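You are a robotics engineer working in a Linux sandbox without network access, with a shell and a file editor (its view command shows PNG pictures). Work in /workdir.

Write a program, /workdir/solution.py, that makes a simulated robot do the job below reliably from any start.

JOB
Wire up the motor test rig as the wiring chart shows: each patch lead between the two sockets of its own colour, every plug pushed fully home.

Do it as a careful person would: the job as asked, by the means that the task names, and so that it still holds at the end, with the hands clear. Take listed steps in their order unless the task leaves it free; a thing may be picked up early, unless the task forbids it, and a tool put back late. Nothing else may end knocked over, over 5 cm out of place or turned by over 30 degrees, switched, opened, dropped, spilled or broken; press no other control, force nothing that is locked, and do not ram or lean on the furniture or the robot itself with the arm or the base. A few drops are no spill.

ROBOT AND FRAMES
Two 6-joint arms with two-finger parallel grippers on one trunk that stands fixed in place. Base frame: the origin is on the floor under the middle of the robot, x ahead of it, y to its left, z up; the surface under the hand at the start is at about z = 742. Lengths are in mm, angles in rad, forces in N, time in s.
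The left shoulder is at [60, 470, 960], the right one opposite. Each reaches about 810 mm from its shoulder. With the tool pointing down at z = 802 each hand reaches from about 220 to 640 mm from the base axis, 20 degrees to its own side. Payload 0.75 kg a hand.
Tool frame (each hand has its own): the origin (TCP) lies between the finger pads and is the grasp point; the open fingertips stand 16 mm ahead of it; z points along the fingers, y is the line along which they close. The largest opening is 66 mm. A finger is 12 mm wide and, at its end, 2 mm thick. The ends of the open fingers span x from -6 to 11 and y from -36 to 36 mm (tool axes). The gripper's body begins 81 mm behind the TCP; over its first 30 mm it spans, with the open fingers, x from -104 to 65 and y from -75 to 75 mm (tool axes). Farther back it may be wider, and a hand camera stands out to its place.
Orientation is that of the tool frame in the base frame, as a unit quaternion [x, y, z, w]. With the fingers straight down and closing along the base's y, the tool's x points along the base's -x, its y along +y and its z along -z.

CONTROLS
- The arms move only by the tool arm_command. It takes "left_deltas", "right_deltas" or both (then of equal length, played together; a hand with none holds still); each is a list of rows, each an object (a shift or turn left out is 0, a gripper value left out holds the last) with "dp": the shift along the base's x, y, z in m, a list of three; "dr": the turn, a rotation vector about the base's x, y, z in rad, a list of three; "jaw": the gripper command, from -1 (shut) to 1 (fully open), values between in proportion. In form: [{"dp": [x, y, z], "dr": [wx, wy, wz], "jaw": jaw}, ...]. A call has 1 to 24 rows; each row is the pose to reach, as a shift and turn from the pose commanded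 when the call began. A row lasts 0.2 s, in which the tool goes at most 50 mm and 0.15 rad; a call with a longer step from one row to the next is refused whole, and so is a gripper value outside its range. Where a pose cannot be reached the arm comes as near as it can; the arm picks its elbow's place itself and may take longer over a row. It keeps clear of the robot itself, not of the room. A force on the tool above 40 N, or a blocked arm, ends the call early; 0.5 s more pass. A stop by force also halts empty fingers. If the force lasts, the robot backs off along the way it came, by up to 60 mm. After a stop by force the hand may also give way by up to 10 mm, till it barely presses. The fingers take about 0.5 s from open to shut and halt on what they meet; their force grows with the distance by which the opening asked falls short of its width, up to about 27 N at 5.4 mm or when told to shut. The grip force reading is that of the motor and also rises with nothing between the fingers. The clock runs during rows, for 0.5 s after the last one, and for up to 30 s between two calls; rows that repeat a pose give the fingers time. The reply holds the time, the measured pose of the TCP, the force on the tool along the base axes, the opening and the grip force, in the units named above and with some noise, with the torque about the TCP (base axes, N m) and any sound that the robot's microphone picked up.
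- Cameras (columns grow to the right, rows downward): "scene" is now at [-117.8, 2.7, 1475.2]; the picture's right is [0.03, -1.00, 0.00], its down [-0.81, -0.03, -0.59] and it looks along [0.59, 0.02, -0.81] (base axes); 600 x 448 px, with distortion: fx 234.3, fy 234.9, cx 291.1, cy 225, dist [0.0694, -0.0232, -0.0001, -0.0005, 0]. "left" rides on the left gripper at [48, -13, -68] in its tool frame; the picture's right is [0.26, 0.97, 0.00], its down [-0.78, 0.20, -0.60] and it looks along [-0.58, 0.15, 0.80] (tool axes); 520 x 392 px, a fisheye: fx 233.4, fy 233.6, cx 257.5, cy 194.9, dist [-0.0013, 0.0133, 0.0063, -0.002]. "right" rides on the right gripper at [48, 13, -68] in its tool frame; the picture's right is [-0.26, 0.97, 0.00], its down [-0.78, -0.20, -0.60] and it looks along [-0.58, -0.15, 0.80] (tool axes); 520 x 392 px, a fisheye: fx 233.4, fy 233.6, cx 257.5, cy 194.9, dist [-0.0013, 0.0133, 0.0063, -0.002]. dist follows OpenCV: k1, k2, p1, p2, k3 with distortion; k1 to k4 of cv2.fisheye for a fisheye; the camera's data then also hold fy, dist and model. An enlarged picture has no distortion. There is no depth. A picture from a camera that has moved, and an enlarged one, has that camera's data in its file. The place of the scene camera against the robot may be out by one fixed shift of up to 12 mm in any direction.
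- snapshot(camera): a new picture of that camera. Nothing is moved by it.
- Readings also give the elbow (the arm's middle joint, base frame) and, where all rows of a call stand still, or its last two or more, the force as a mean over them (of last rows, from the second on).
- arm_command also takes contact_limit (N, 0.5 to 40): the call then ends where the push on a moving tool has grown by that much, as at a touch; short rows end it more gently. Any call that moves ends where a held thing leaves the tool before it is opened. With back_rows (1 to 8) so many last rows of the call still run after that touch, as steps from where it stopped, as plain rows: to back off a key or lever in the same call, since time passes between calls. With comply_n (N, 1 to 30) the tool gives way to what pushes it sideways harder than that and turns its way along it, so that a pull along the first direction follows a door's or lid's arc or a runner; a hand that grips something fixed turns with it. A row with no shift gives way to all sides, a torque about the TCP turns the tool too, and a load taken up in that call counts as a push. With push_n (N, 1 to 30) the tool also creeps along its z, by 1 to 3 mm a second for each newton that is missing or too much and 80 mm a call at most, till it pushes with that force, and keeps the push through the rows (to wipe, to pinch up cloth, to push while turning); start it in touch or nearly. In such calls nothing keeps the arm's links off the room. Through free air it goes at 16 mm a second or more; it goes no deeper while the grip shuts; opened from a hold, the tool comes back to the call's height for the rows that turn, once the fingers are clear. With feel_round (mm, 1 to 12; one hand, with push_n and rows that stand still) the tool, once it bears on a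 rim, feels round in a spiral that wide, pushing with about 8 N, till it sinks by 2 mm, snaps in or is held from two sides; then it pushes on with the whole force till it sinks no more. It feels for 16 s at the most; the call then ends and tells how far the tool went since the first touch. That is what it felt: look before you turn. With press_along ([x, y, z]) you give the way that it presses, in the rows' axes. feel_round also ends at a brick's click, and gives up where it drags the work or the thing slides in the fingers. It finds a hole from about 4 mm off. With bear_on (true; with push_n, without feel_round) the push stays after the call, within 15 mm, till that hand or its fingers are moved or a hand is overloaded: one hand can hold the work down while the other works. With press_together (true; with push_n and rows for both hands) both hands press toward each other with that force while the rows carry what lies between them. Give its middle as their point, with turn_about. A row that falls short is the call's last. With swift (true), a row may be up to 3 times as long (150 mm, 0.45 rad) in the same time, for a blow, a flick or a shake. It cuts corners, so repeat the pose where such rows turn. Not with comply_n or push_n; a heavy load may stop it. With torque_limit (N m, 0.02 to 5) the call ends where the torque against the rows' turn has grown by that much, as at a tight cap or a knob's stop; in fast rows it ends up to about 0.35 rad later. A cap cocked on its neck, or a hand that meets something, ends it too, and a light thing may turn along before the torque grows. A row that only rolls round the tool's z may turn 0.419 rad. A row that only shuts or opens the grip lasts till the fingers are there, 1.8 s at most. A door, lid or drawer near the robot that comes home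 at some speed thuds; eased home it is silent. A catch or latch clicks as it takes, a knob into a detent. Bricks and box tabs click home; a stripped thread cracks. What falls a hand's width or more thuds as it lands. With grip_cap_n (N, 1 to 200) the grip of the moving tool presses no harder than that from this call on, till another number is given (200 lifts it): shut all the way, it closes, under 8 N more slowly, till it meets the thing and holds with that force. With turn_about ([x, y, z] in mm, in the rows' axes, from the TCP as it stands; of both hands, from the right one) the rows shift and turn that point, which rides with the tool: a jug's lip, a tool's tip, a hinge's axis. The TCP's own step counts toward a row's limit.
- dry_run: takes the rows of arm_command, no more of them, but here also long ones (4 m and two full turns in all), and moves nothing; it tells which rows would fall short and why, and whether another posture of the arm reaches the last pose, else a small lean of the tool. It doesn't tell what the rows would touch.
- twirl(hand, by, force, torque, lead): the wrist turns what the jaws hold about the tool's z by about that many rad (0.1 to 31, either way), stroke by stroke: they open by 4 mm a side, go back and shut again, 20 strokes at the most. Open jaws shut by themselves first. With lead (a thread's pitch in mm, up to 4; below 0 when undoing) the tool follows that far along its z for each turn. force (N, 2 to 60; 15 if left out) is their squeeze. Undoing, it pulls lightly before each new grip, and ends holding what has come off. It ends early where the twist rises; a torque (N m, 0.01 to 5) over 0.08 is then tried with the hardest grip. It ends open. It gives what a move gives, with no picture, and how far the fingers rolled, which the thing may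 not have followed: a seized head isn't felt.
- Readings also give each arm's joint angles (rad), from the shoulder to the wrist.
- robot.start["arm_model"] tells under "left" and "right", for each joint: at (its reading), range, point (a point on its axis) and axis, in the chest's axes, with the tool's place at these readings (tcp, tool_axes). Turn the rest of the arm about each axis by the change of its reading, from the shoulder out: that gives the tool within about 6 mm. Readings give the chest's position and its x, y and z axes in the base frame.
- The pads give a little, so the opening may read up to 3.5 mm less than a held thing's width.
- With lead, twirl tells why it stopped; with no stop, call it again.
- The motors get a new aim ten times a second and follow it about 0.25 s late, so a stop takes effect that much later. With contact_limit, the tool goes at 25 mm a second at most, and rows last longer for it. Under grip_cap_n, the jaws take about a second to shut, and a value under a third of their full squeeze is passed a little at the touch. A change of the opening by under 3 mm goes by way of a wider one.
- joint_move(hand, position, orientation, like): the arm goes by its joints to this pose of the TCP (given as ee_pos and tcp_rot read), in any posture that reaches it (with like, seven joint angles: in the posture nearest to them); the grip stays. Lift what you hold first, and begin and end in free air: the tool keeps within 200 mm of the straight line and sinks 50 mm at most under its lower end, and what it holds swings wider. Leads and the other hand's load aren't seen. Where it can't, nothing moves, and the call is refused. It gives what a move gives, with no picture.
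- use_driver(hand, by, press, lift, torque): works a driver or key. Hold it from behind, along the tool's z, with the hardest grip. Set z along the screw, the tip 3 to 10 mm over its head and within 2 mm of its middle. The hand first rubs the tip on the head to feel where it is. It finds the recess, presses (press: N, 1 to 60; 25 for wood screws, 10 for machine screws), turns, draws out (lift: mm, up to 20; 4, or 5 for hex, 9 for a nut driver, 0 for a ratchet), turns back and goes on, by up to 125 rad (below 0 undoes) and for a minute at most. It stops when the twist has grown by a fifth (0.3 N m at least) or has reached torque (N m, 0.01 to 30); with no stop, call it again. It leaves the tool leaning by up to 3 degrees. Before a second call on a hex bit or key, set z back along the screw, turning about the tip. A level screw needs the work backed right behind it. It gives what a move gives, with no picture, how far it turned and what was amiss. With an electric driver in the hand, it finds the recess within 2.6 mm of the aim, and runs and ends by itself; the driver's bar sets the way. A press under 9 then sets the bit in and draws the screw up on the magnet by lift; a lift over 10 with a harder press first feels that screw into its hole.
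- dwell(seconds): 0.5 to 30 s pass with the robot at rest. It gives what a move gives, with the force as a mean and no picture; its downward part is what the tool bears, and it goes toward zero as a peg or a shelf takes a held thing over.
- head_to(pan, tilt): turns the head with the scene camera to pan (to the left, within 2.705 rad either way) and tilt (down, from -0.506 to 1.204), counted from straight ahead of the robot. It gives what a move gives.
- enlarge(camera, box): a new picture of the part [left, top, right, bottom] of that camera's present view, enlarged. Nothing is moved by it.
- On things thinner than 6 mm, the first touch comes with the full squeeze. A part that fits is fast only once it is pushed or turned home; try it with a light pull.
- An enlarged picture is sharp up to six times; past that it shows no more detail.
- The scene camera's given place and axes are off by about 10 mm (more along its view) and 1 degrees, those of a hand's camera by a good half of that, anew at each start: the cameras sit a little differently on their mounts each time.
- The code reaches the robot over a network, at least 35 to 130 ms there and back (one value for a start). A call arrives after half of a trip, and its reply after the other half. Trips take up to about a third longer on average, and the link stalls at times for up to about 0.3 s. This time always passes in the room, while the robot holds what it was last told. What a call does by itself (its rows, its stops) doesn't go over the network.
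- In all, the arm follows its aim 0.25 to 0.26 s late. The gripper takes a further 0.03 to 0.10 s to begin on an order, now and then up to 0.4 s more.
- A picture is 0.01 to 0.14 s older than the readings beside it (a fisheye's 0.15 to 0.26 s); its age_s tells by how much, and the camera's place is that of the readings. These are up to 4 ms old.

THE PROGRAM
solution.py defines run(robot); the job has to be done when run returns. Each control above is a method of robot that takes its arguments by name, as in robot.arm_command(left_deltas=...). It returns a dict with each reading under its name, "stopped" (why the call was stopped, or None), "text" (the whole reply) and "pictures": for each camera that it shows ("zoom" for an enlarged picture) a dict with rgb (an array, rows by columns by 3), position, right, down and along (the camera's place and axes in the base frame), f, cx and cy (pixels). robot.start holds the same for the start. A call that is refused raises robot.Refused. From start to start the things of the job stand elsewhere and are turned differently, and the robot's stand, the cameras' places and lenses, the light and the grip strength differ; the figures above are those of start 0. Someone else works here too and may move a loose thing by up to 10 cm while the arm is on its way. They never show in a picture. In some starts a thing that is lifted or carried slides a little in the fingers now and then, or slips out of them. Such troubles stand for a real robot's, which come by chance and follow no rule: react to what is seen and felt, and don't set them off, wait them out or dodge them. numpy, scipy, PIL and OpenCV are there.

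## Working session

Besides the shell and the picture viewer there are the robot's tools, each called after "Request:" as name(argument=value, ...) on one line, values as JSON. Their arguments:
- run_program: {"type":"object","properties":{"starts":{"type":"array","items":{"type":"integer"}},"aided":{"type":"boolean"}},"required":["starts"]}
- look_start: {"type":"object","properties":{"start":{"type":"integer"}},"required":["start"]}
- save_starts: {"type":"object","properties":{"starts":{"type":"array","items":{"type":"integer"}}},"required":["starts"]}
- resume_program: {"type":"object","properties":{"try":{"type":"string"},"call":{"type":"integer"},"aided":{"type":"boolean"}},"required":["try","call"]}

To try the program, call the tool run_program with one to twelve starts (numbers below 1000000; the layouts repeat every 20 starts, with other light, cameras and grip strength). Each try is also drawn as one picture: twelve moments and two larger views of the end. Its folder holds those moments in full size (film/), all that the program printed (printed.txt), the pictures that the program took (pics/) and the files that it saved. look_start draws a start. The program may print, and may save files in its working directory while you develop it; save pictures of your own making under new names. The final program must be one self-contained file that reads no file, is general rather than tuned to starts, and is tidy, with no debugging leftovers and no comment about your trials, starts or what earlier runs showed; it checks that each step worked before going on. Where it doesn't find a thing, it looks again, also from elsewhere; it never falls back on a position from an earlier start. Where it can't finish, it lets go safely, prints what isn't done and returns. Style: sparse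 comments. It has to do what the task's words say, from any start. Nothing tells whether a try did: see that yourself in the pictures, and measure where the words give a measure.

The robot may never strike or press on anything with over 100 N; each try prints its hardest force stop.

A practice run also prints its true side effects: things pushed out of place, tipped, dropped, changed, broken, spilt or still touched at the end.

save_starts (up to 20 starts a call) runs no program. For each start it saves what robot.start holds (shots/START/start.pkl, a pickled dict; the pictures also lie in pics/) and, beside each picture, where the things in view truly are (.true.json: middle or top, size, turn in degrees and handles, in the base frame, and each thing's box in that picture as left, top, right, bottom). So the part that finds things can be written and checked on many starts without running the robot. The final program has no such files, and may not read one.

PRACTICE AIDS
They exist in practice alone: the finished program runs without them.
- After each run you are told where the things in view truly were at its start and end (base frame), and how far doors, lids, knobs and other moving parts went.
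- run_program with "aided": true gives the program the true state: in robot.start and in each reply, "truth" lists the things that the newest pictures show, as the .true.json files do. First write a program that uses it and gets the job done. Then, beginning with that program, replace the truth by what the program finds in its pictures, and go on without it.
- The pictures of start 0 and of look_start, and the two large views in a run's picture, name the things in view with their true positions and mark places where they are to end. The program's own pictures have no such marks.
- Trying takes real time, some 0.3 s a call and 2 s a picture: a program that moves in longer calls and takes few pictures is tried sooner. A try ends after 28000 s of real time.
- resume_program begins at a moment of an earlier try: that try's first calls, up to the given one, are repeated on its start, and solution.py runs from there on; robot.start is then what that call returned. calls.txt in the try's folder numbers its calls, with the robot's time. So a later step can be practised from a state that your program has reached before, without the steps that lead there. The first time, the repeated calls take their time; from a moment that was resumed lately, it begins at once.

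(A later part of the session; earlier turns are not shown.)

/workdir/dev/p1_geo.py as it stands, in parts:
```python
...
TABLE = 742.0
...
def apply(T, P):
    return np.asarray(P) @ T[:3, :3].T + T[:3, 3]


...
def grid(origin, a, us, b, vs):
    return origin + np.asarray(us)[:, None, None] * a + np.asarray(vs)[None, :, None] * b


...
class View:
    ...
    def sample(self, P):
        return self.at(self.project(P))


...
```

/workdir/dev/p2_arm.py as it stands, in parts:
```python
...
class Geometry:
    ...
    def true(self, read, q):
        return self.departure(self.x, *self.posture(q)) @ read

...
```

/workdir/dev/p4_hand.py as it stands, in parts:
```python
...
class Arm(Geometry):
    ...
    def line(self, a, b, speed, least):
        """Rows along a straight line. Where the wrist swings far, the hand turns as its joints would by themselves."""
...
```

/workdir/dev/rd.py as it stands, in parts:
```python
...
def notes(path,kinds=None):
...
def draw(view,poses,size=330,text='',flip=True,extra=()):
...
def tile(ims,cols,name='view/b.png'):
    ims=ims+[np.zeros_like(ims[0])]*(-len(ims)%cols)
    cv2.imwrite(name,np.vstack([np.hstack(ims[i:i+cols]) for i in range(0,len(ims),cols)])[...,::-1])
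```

View /workdir/view/c.png

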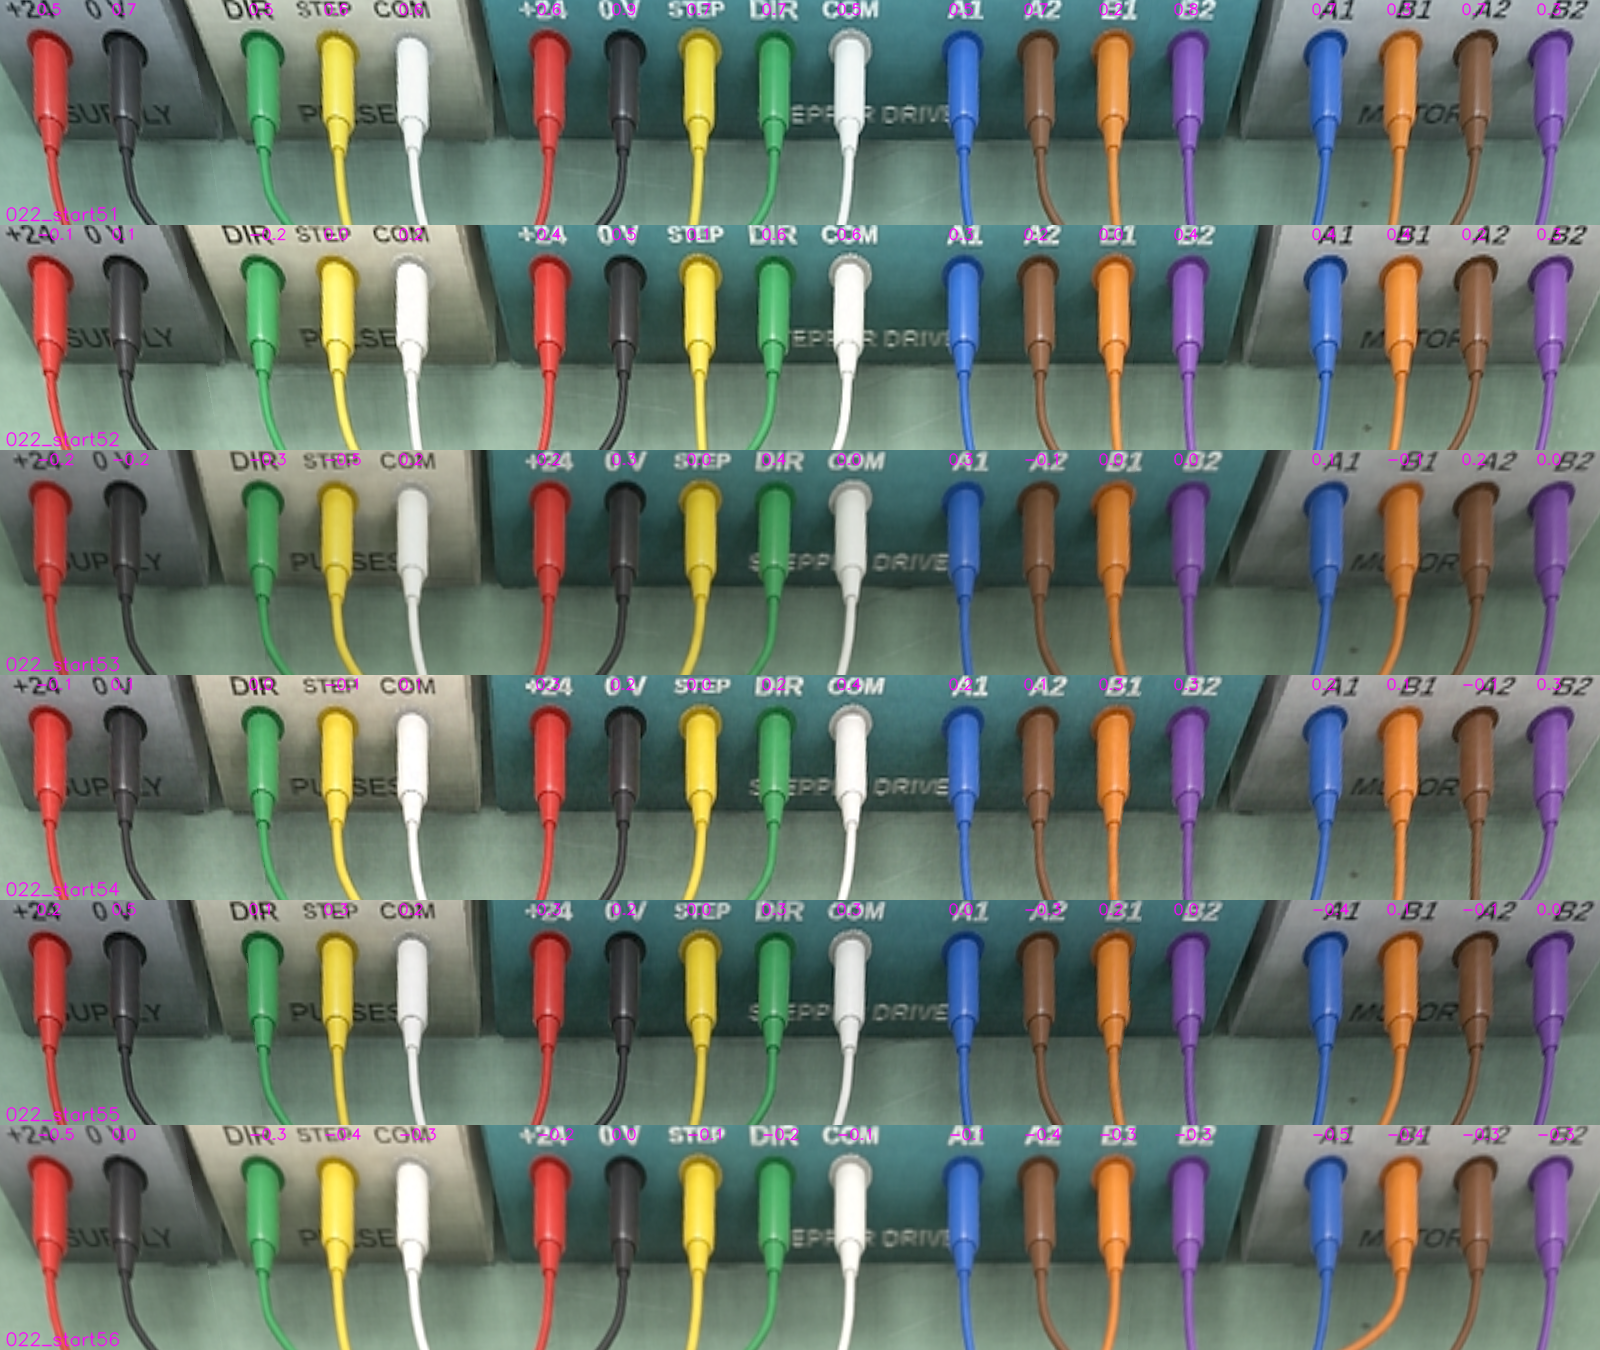

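View /workdir/view/d.png

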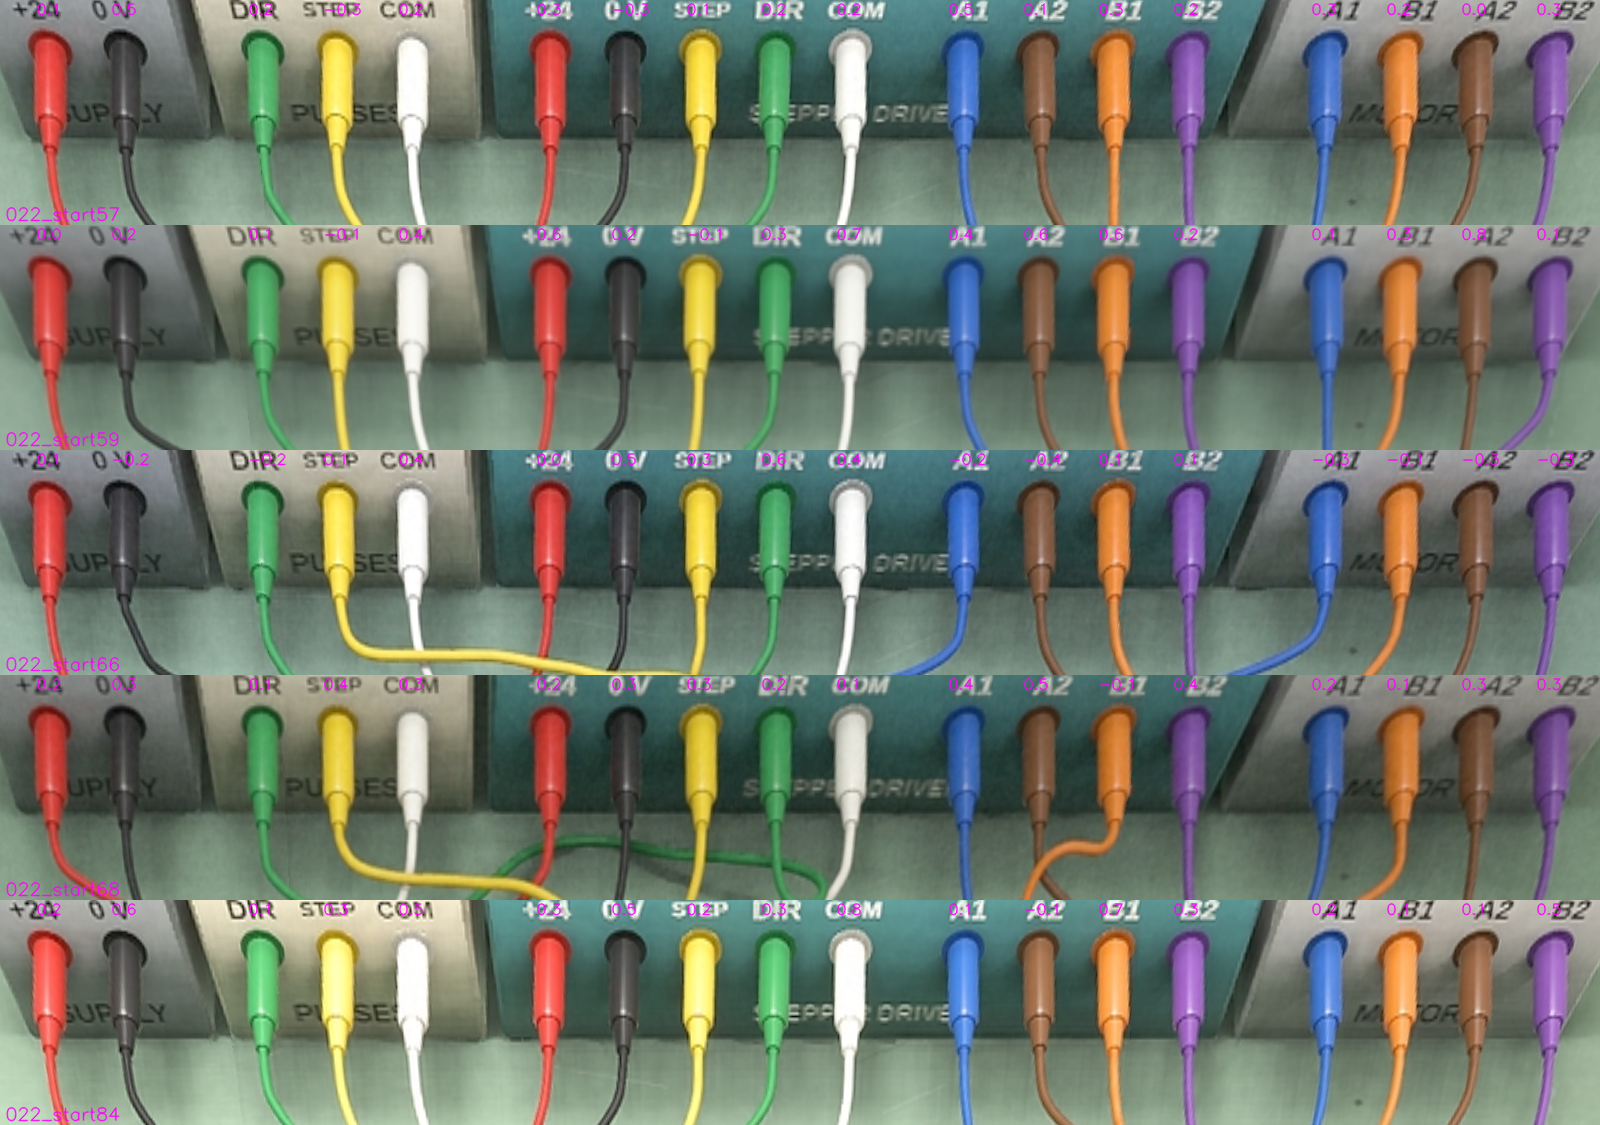

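View /workdir/view/b.png

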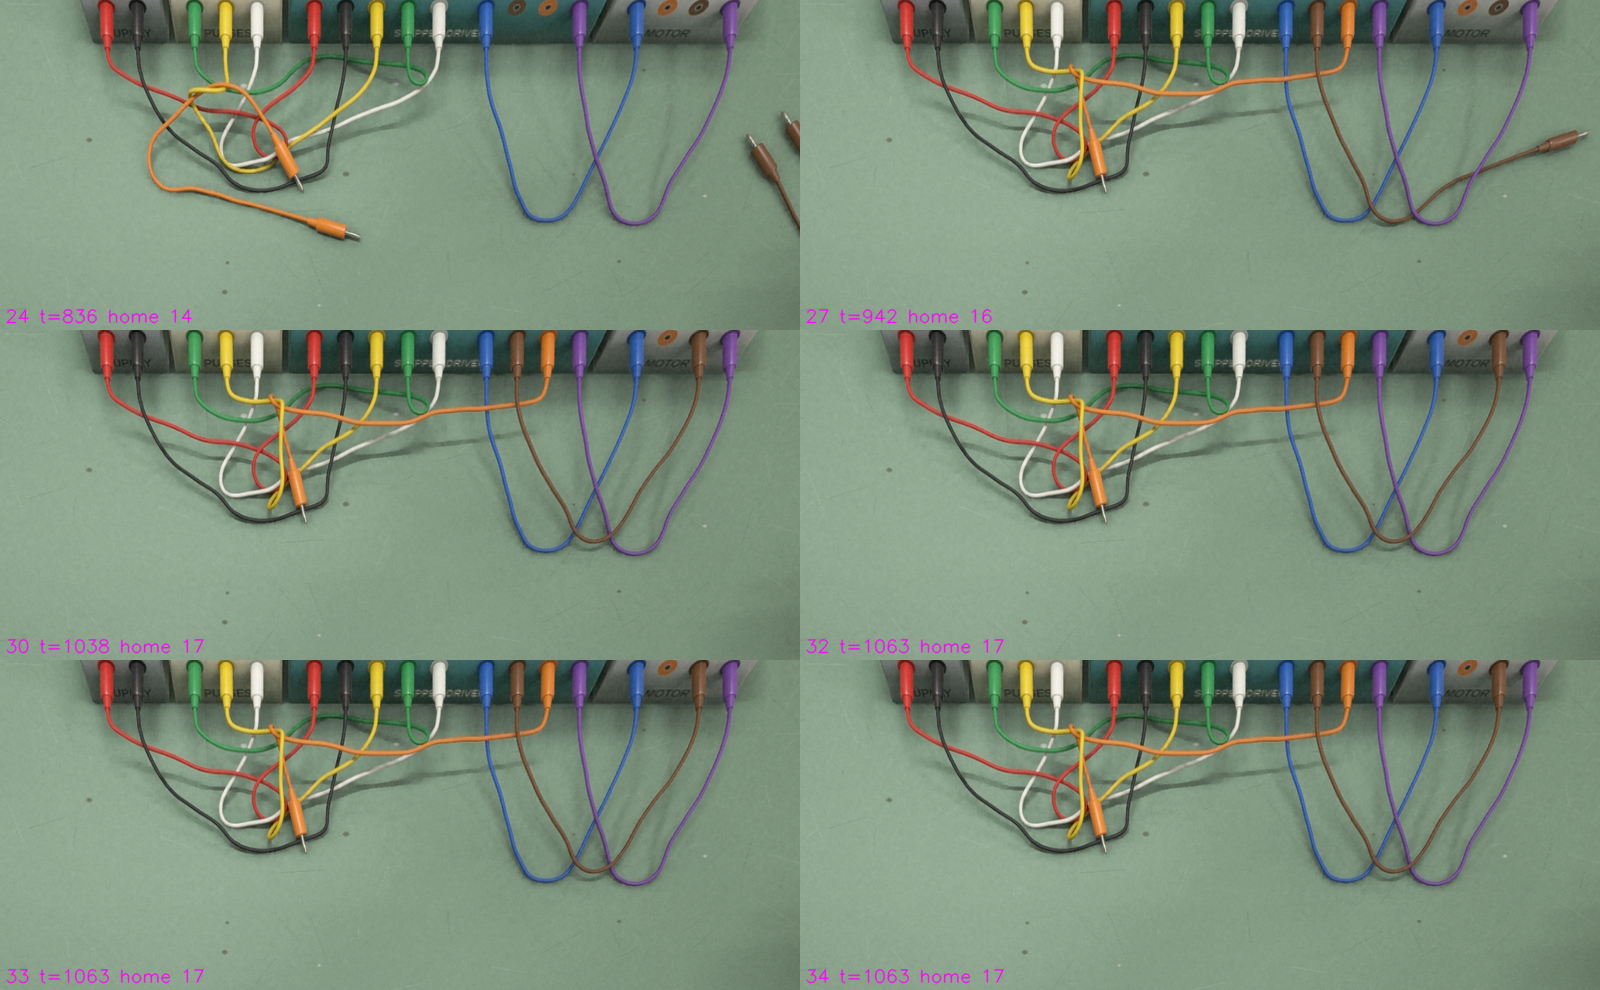

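```bash
cd /workdir && python3 - <<'E'
import json
d=json.load(open('shots/16/pics/000_scene.true.json'))
for t in (d if isinstance(d,list) else d.get('things',d)): print(str(t)[:230])
E
awk '$1>765 && $1<800' runs/018_start47/log.txt | cut -c1-190; grep -h "== way.* to 1[4-7] .* 8$" runs/0{17,18,22}*/log.txt | wc -l; grep -A16 -h "== way.* to 1[4-7] .* 8$" runs/0{17,18,22}*/log.txt | grep "way\|press" | cut -c1-130
```

```text
{'name': 'red patch lead', 'centre': [320.0, 186.0, 744.0], 'corners': [[248.0, 189.0, 744.0], [254.0, 157.0, 744.0], [407.0, 179.0, 748.0], [402.0, 219.0, 748.0]], 'top_z': 748.0, 'box': [218, 190, 238, 241]}
{'name': 'red plug', 'centre': [429.0, 223.0, 748.0], 'size': [11.0, 11.0, 56.0], 'yaw': -81.0, 'tilt': 90, 'foot_top_z': [742.0, 753.0], 'box': [216, 176, 221, 192]}
{'name': 'red plug', 'centre': [434.0, 182.0, 748.0], 'size': [11.0, 11.0, 56.0], 'yaw': -85.0, 'tilt': 90, 'foot_top_z': [742.0, 753.0], 'box': [231, 175, 235, 190]}
{'name': 'black patch lead', 'centre': [377.0, 483.0, 744.0], 'corners': [[310.0, 504.0, 744.0], [439.0, 420.0, 748.0], [461.0, 456.0, 748.0], [324.0, 533.0, 744.0]], 'top_z': 748.0, 'box': [100, 175, 151, 222]}
{'name': 'black plug', 'centre': [484.0, 442.0, 748.0], 'size': [11.0, 11.0, 56.0], 'yaw': -121.0, 'tilt': 90, 'foot_top_z': [742.0, 753.0], 'box': [140, 164, 155, 177]}
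{'name': 'black plug', 'centre': [462.0, 406.0, 748.0], 'size': [11.0, 11.0, 56.0], 'yaw': -121.0, 'tilt': 90, 'foot_top_z': [742.0, 753.0], 'box': [150, 169, 164, 182]}
{'name': 'yellow patch lead', 'centre': [284.0, -2.0, 744.0], 'corners': [[212.0, 8.0, 744.0], [215.0, -24.0, 744.0], [370.0, -19.0, 748.0], [368.0, 23.0, 748.0]], 'top_z': 748.0, 'box': [286, 199, 306, 248]}
{'name': 'yellow plug', 'centre': [395.0, 24.0, 748.0], 'size': [11.0, 11.0, 56.0], 'yaw': -87.0, 'tilt': 90, 'foot_top_z': [742.0, 753.0], 'box': [284, 184, 288, 200]}
{'name': 'yellow plug', 'centre': [397.0, -18.0, 748.0], 'size': [11.0, 11.0, 56.0], 'yaw': -87.0, 'tilt': 90, 'foot_top_z': [742.0, 753.0], 'box': [298, 184, 303, 200]}
{'name': 'green patch lead', 'centre': [354.0, 257.0, 744.0], 'corners': [[282.0, 241.0, 744.0], [298.0, 213.0, 744.0], [441.0, 272.0, 748.0], [424.0, 310.0, 748.0]], 'top_z': 748.0, 'box': [188, 181, 219, 229]}
{'name': 'green plug', 'centre': [448.0, 321.0, 748.0], 'size': [11.0, 11.0, 56.0], 'yaw': -66.0, 'tilt': 90, 'foot_top_z': [742.0, 753.0], 'box': [183, 172, 190, 187]}
{'name': 'green plug', 'centre': [465.0, 282.0, 748.0], 'size': [11.0, 11.0, 56.0], 'yaw': -66.0, 'tilt': 90, 'foot_top_z': [742.0, 753.0], 'box': [197, 167, 203, 181]}
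{'name': 'white patch lead', 'centre': [305.0, 122.0, 744.0], 'corners': [[234.0, 114.0, 744.0], [391.0, 91.0, 748.0], [388.0, 127.0, 748.0], [236.0, 145.0, 744.0]], 'top_z': 748.0, 'box': [239, 194, 263, 246]}
{'name': 'white plug', 'centre': [414.0, 123.0, 748.0], 'size': [11.0, 11.0, 56.0], 'yaw': -100.0, 'tilt': 90, 'foot_top_z': [742.0, 753.0], 'box': [249, 180, 255, 196]}
{'name': 'white plug', 'centre': [417.0, 84.0, 748.0], 'size': [11.0, 11.0, 56.0], 'yaw': -105.0, 'tilt': 90, 'foot_top_z': [742.0, 753.0], 'box': [262, 179, 269, 194]}
{'name': 'blue patch lead', 'centre': [266.0, -147.0, 744.0], 'corners': [[198.0, -131.0, 744.0], [198.0, -163.0, 744.0], [351.0, -168.0, 748.0], [351.0, -126.0, 748.0]], 'top_z': 748.0, 'box': [339, 204, 362, 247]}
 766.4 hover brown share 0.89 h -0.2 shift [ 1.    0.01 -0.2 ] [-0.13  3.04  0.02] q [ 0.34  0.27  2.15 -0.12  0.53  0.35]
 766.4   room [8.74 0.   5.   5.  ]
 768.1   settle [ 1.59 -0.13  0.38]
 770.0 down miss [ 1.17 -1.33 -0.74] tip z -0.8 [-3.8 -1.8  1.6]
 772.0 shut 9.9 [ 4.04 -0.23  0.14] [-1.32 -0.48  1.06]
 773.0 drawn share 0.81 [ 1.68 -0.15 -1.42] [ 0.03 -1.96 -0.3 ] q [ 0.35  0.37  2.22 -0.18  0.35  0.41]
 773.0 overlaid 0.01
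 776.4 held share 0.88 [-0.13  0.    0.02] [-0.   -0.81  0.01] q [ 0.47  0.47  1.85 -0.12  0.67  0.51]
 776.4 socket None [0.82 0.26]
 780.5 entry [-4.27  0.31 -1.72]
 784.2   press 11 0 [ 6.89 -0.91  0.78] [-0.08 -0.5   0.37] [-13.56  -0.7   -5.77] 
 785.8   press 16 0 [11.54 -1.15  2.02] [-0.05 -0.84  0.39] [-25.5   -3.32   3.55] 
 787.3   press 21 0 [16.91 -1.15  0.52] [-0.03 -0.96  0.62] [-29.95  -2.71   0.34] 
 787.3 STOP stopped in row 4 (right hand): the force on the tool passed its limit at 40 N (the readings are from after the stop); the commanded pose is now the measured one
 788.5   press 26 0 [16.93 -0.47  0.01] [-0.01 -0.84 -0.28] [-40.65  -3.52   4.02] SNAP
 789.8   press 2 0 [16.47 -0.42 -0.33] [ 0.02 -0.14  0.09] [-11.2  -0.8   4. ] SNAP
 795.7 stands 5:0.4 0:0.0 3:0.2 7:-0.1 2:0.0 8:0.0 1:0.3 6:0.1 10:0.4 14:0.2 13:0.2 17:-0.1 12:0.1 15:0.3 16:1.8 proud [16]
 795.7 order ['brown', 'white']
 795.7 == way brown cost 1.2 [ 451.43 -405.95] -34 to 11 -123.0 right 30
11
 645.9 == way brown cost 2.3 [ 454.56 -343.65] 36 to 16 -258.0 right 8
 669.0   press 11 0 [10.67 -0.52 -0.57] [ 0.34 -1.07  0.04] [-13.18  -1.61  -3.84] 
 670.5   press 16 0 [16.91  0.   -0.64] [ 0.09 -1.08  0.35] [-23.45  -2.89  -1.05] SNAP
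 672.3   press 2 0 [16.92  0.17 -0.76] [-0.04 -0.3   0.21] [-11.2  -4.5   3. ] SNAP
 712.5 == way purple cost 1.6 [ 405.01 -338.32] 11 to 17 -360.0 right 8
 737.1   press 11 0 [10.38 -0.77  0.07] [-0.4  -0.93  0.52] [-10.35  -1.1   -3.68] 
 738.7   press 16 0 [16.97 -0.55 -0.18] [ 0.01 -0.71  0.  ] [-24.51   0.02   1.15] SNAP
 740.5   press 2 0 [16.64 -0.55 -0.44] [ 0.06  0.1  -0.32] [-10.4   0.8   4.6] SNAP
 908.6 == way brown cost 2.8 [ 382.55 -318.15] 29 to 16 -244.0 right 8
 932.0   press 11 0 [10.28 -0.41 -0.27] [ 0.07 -1.12  0.34] [-10.58  -0.44  -5.03] 
 933.6   press 16 0 [17.41 -0.03 -0.53] [-0.04 -1.11  0.8 ] [-19.73  -1.26  -3.86] SNAP
 935.4   press 2 0 [17.44  0.36 -0.61] [-0.24 -0.07  0.57] [-10.3  -2.9   2.7] SNAP
 941.3 == way brown cost 1.0 [ 414.26 -360.97] -44 to 11 -69.0 right 30
 767.2 == way brown cost 2.4 [ 449.52 -408.24] 16 to 16 -351.0 right 8
 789.7   press 11 0 [11.59 -0.8  -0.29] [ 0.4  -0.88 -0.05] [-8.49  0.39 -3.27] 
 791.3   press 16 0 [17.56 -0.62 -0.76] [ 0.14 -0.77  0.02] [-22.98  -2.7   -0.73] SNAP
 793.1   press 2 0 [17.51 -0.22 -1.38] [0.   0.03 0.1 ] [-9.3 -2.6  4.2] SNAP
 798.6 == way brown cost 1.5 [ 464.46 -448.06] -22 to 11 -176.0 right 38
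 636.5 == way purple cost 1.7 [ 403.04 -381.33] 7 to 17 -387.0 right 8
 661.0   press 11 0 [ 8.52 -0.34  0.31] [ 0.   -0.43  0.17] [-12.42  -0.62  -4.1 ] 
 662.6   press 16 0 [13.78 -0.54  0.12] [-0.12 -0.66  0.14] [-22.03  -0.87  -1.35] 
 664.2   press 21 0 [17.95 -0.3  -0.21] [ 0.2  -0.54  0.03] [-30.65  -1.08  -0.7 ] SNAP
 666.2   press 2 0 [17.66 -0.49 -0.1 ] [-0.07  0.58 -0.13] [-11.   -2.7   3.3] SNAP
 761.1 == way brown cost 2.5 [ 446.13 -361.63] 2 to 16 -298.0 right 8
 784.2   press 11 0 [ 6.89 -0.91  0.78] [-0.08 -0.5   0.37] [-13.56  -0.7   -5.77] 
 785.8   press 16 0 [11.54 -1.15  2.02] [-0.05 -0.84  0.39] [-25.5   -3.32   3.55] 
 787.3   press 21 0 [16.91 -1.15  0.52] [-0.03 -0.96  0.62] [-29.95  -2.71   0.34] 
 788.5   press 26 0 [16.93 -0.47  0.01] [-0.01 -0.84 -0.28] [-40.65  -3.52   4.02] SNAP
 789.8   press 2 0 [16.47 -0.42 -0.33] [ 0.02 -0.14  0.09] [-11.2  -0.8   4. ] SNAP
 777.3 == way brown cost 2.3 [ 456.07 -332.79] 36 to 16 -247.0 right 8
 800.7   press 11 0 [10.93 -0.29  0.37] [ 0.16 -1.27  0.36] [-9.55  0.15 -3.  ] 
 802.3   press 16 0 [17.23 -0.3   0.22] [-0.09 -1.15  0.67] [-21.58  -2.56  -2.64] SNAP
 804.1   press 2 0 [17.24 -0.03 -0.28] [-0.2  -0.01  0.41] [-9.7 -3.1  1.8] SNAP
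 681.7 == way purple cost 1.6 [ 420.26 -351.62] -7 to 17 -360.0 right 8
 705.1   press 11 0 [10.14  0.22  1.75] [ 0.13 -0.98  0.58] [-8.62  1.67 -7.69] 
 706.7   press 16 0 [17.06  0.06  1.35] [-0.07 -0.98  0.46] [-22.01  -0.36   1.47] SNAP
 708.6   press 2 0 [17.3   0.36 -0.43] [-0.    0.06  0.04] [-11.2   0.1   5.1] SNAP
 578.2 == way purple cost 1.7 [ 396.34 -344.2 ] 5 to 17 -378.0 right 8
 601.7   press 11 0 [ 6.6   0.06 -0.3 ] [-0.05 -0.43  0.22] [-13.03  -0.43  -4.39] 
 603.3   press 16 0 [12.23  0.2   0.11] [ 0.05 -0.56  0.47] [-19.38  -0.79  -5.08] 
 604.8   press 21 0 [17.2   0.01 -0.2 ] [-0.04 -0.56  0.35] [-28.41  -1.2   -3.58] SNAP
 606.8   press 2 0 [17.08 -0.12 -0.14] [-0.21  0.03  0.01] [-7.9  0.3  1.8] SNAP
 762.9 == way brown cost 2.7 [ 391.58 -342.25] 30 to 16 -268.0 right 8
 786.3   press 11 0 [10.61 -0.58  2.06] [ 0.2  -0.79 -0.08] [-8.84  0.64 -7.33] 
 787.9   press 16 0 [16.44 -0.9   0.26] [-0.26 -0.45  0.48] [-25.63  -4.07   1.16] 
 789.7   press 21 0 [16.31  0.03  0.38] [-0.48 -0.22  0.36] [-38.22  -7.17   3.47] 
 790.9   press 2 0 [16.31 -0.14  0.27] [-0.47 -0.22  0.24] [-5.4 -1.2  4.1] 
 921.2 == way brown cost 3.1 [ 352.94 -354.5 ] -4 to 16 -316.0 right 8
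 943.8   press 11 0 [10.03 -0.32 -1.31] [ 0.14 -0.83  0.22] [-10.34  -0.34  -5.33] 
 945.4   press 16 0 [16.97 -0.38 -1.32] [-0.01 -0.84  0.53] [-20.48  -1.3   -4.74] SNAP
 947.2   press 2 0 [17.04 -0.34 -1.53] [-0.01  0.3   0.04] [-10.5  -2.2   0.2] SNAP
 952.6 == way brown cost 1.1 [ 370.06 -419.17] -75 to 11 -141.0 right 30
```

```bash
cd /workdir && python3 - <<'E'
import json
d=json.load(open('shots/16/pics/000_scene.true.json'))
for t in (d if isinstance(d,list) else d.get('things',d)):
    if 'plug' not in t['name'] and 'lead' not in t['name'] and 'socket' not in t['name']: print(str(t)[:260])
print([t['centre'] for t in d if 'socket' in t['name']])
E
python3 - <<'E'
import sys; sys.path.insert(0,'dev')
from rd import *
ims=[]
for r,t0,t1 in (('022_start56',770,792),('018_start47',770,792)):
    for k,t,n in notes('runs/'+r,['held','drawn','station']):
        if t0<t<t1 and k!='station': ims.append(draw(n['view'],[],size=400,text='%s %d %s'%(r,t,k)))
        if k=='station' and n['hand']=='right' and r[0:3]=='022': last=n['view']
ims.append(draw(last,[],size=400))
L=list(notes('runs/022_start56',['look']))[0][2]
ims.append(draw(L['views'][2],[],size=400,flip=False))
tile(ims,4)
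E
```

```text
Traceback (most recent call last):
  File "<stdin>", line 5, in <module>
TypeError: string indices must be integers, not 'str'
```

View /workdir/view/b.png

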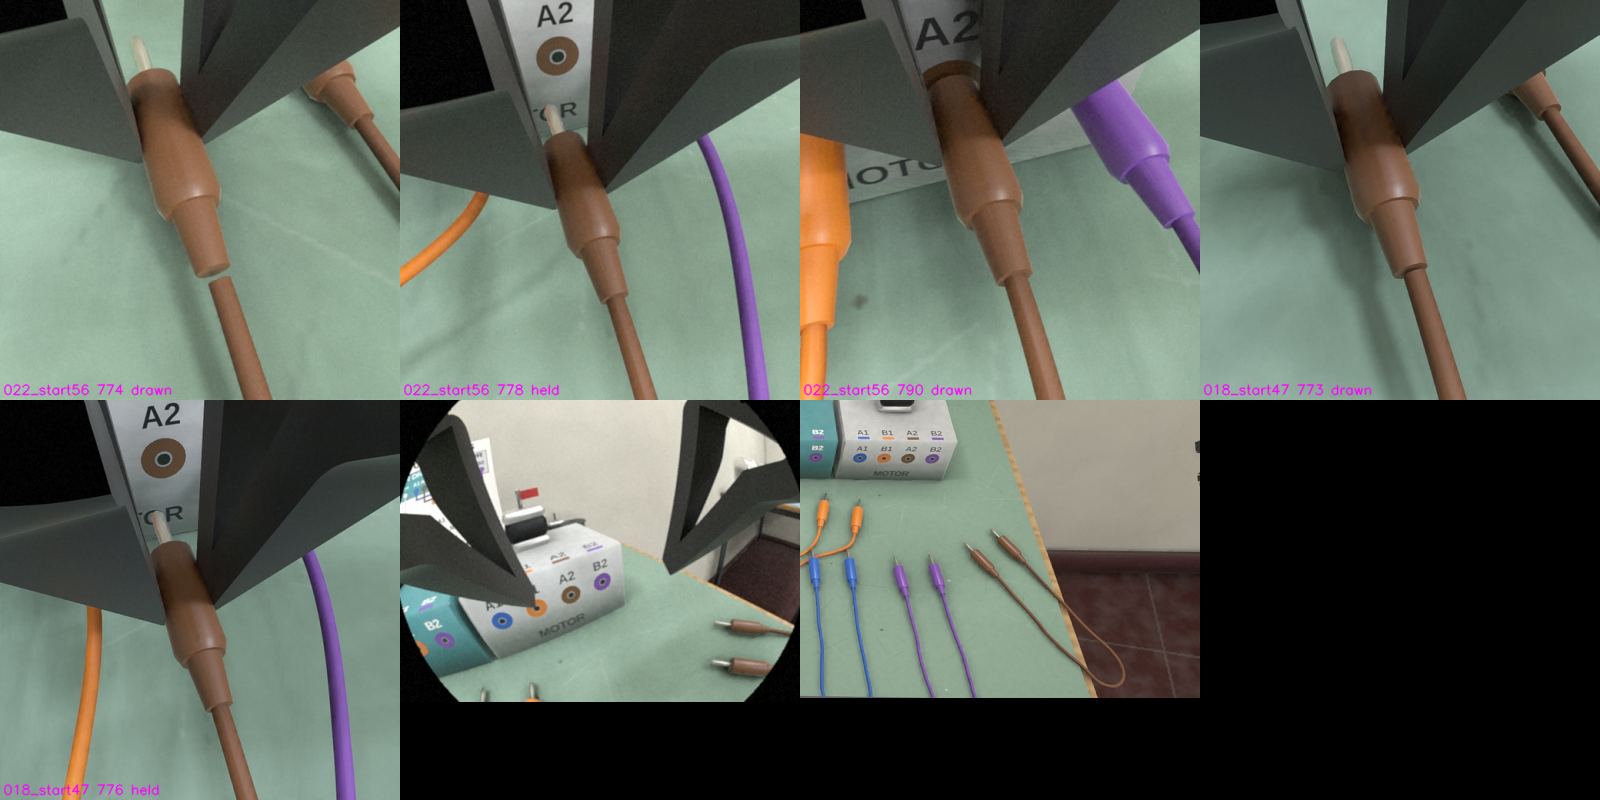

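```bash
cd /workdir && python3 - <<'E'
import json
d=json.load(open('shots/16/pics/000_scene.true.json'))
d=d['things'] if 'things' in d else list(d.values())[0]
for t in d:
    if 'plug' not in t['name'] and 'lead' not in t['name']: print(str(t)[:260])
E
python3 - <<'E'
import sys; sys.path.insert(0,'dev')
from rd import *
for r in sorted(glob.glob('runs/0[12]*/notes.pkl')):
    r=r[:-10]
    if int(r[5:8])<17: continue
    for k,t,n in notes(r,['entry']):
        if n['k']>=14:
            T=n['tool']; tilt=np.degrees(np.arcsin(T[0,2]))
            if tilt<14:
                c=apply(T,[[-104,0,-81],[-104,75,-81],[-104,-75,-81],[-6,0,16],[-10,0,-14]])-n['socket']
                print(r,int(t),n['k'],'tilt %.1f'%tilt,'snap',n['snapped'],c[0],c[1,2].round(),c[2,2].round(),c[3],c[4],n['trace'][1])
E
```

```text
runs/017_start32 672 16 tilt 8.0 snap True [ 76.49   2.52 104.97] 105.0 105.0 [-7.03  0.7  -4.72] [-7.24  0.66 25.54] [16.92  0.47 -0.06]
runs/017_start34 671 14 tilt 13.9 snap True [ 66.02   1.01 114.39] 114.0 115.0 [-5.76  0.53 -3.34] [-9.09  0.65 26.74] [16.76  0.61  0.47]
runs/017_start34 740 17 tilt 7.5 snap True [ 79.7    0.31 105.06] 105.0 105.0 [-4.72  0.04 -3.97] [-4.69 -0.04 26.3 ] [16.64 -0.25  0.26]
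runs/017_start35 1052 16 tilt 13.9 snap True [ 64.18   0.75 115.12] 115.0 115.0 [-7.67  0.39 -2.56] [-10.99   0.41  27.52] [17.1   0.01 -0.13]
runs/017_start36 935 16 tilt 8.3 snap True [ 77.87   1.03 105.17] 105.0 105.0 [-5.18  0.45 -4.9 ] [-5.53  0.58 25.37] [17.44  0.66  0.09]
runs/018_start39 669 14 tilt 13.4 snap True [ 65.3    0.71 113.67] 114.0 114.0 [-7.52  0.01 -3.42] [-10.59  -0.05  26.69] [17.1  -0.38 -0.26]
runs/018_start41 546 14 tilt 13.8 snap True [ 64.49   1.25 114.51] 114.0 115.0 [-7.63 -0.12 -3.01] [-10.88  -0.    27.08] [16.55 -0.4   0.25]
runs/018_start41 717 16 tilt 13.9 snap True [ 64.15   0.07 115.63] 116.0 116.0 [-7.57  0.38 -2.13] [-10.92   0.39  27.95] [16.57  0.37  1.61]
runs/018_start43 793 16 tilt 7.6 snap True [ 78.15   1.29 103.64] 104.0 104.0 [-6.08  0.26 -5.52] [-6.1   0.26 24.74] [17.51  0.08 -0.68]
runs/018_start46 666 17 tilt 8.2 snap True [ 78.64   1.55 106.51] 107.0 106.0 [-4.53  0.15 -3.46] [-4.84  0.12 26.81] [17.66 -0.19  0.6 ]
runs/018_start47 680 17 tilt 13.4 snap True [ 65.2   -0.59 114.21] 114.0 114.0 [-7.67  0.36 -2.85] [-10.72   0.29  27.26] [16.77  0.25  0.52]
runs/018_start47 789 16 tilt 5.4 snap True [ 83.26   0.62 102.76] 103.0 103.0 [-5.22  0.04 -2.99] [-4.05  0.05 27.26] [16.47 -0.12  0.37]
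runs/018_start49 820 15 tilt 10.9 snap True [ 72.35   0.42 110.36] 110.0 110.0 [-5.63 -0.42 -3.35] [-7.35 -0.39 26.86] [17.7  -0.43  0.09]
runs/018_start49 854 16 tilt 13.9 snap True [ 65.63   0.2  115.9 ] 116.0 116.0 [-6.1  -0.04 -1.86] [-9.45  0.01 28.22] [17.48 -0.16  0.27]
runs/020_start48 1125 15 tilt 10.0 snap True [ 76.19   0.69 109.16] 109.0 109.0 [-3.43  0.17 -3.41] [-4.71  0.13 26.83] [17.45  0.04  0.12]
runs/021_start48 1045 15 tilt 9.4 snap True [ 74.16   0.97 108.61] 109.0 109.0 [-6.58  0.06 -3.16] [-7.56  0.04 27.09] [17.49 -0.33  1.02]
runs/022_start52 804 16 tilt 8.8 snap True [ 75.96   0.73 107.1 ] 107.0 107.0 [-6.08  0.11 -3.72] [-6.71  0.2  26.54] [17.24  0.27  0.42]
runs/022_start54 708 17 tilt 9.8 snap True [ 74.63   1.12 107.93] 108.0 108.0 [-5.46  0.72 -4.31] [-6.62  0.71 25.93] [17.3   0.66  0.27]
runs/022_start54 919 16 tilt 11.6 snap True [ 68.2    1.79 112.45] 112.0 113.0 [-8.2   0.18 -2.32] [-10.34   0.28  27.87] [17.95 -0.1   0.22]
runs/022_start55 606 17 tilt 9.3 snap True [ 76.32   0.33 107.93] 108.0 108.0 [-4.8   0.2  -3.57] [-5.68  0.31 26.68] [17.08  0.18  0.56]
runs/022_start56 790 16 tilt 8.1 snap False [ 80.24   1.11 106.67] 106.0 107.0 [-3.1   0.18 -3.19] [-3.37  0.43 27.08] [16.31  0.16  0.97]
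runs/022_start57 672 15 tilt 12.5 snap True [ 67.9    0.21 112.59] 113.0 112.0 [-6.73 -0.06 -3.35] [-9.33 -0.23 26.8 ] [17.11 -0.33  0.11]
runs/022_start57 743 16 tilt 12.5 snap True [ 66.34   1.67 112.53] 112.0 113.0 [-8.26 -0.04 -3.43] [-10.86   0.    26.73] [17.02 -0.24 -0.44]
runs/022_start68 1006 16 tilt 13.9 snap True [ 66.89   0.94 114.39] 115.0 114.0 [-4.9  -0.05 -3.32] [-8.23 -0.2  26.76] [18.04 -0.3   0.01]
runs/022_start84 947 16 tilt 8.6 snap True [ 77.59   0.6  104.13] 104.0 104.0 [-4.74  0.18 -6.48] [-5.29  0.17 23.78] [17.04 -0.04 -0.83]
```

```bash
cd /workdir && python3 - <<'E'
import sys; sys.path.insert(0,'dev')
from rd import *
ims=[]
for r in ('022_start56','022_start57'):
    L=list(notes('runs/'+r,['look']))[0][2]; S=L['S']; ym=S[-4:,1].mean(); face=S[0,0]
    Vs=[n['view'] for k,t,n in notes('runs/'+r,['station']) if n['hand']=='right']
    for v in (Vs[0],Vs[3],Vs[4]):
        # side view of the plane y = ym
        P=grid(np.array([face-20,ym,TABLE+200]),-Z,np.arange(0,200,0.4),X,np.arange(0,180,0.4)) if v is not Vs[4] else grid(np.array([face+85,ym+90,TABLE+200]),-Z,np.arange(0,200,0.4),-Y,np.arange(0,180,0.4))
        im=v.sample(P)[0].astype(np.uint8).copy()
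        for a in range(0,500,50): cv2.line(im,(a,0),(a,500),(0,255,255),1); cv2.line(im,(0,a),(500,a),(0,255,255),1)
        print(v.T[:3,3]-[face,ym,TABLE])
        ims.append(im)
tile(ims,3)
E
```

```text
[-166.75    2.61  147.45]
[-121.73   92.45  129.98]
[-116.22   12.11  129.86]
[-176.54   73.62  148.65]
[-125.97  126.26  138.25]
[-126.79   11.57  135.91]
```

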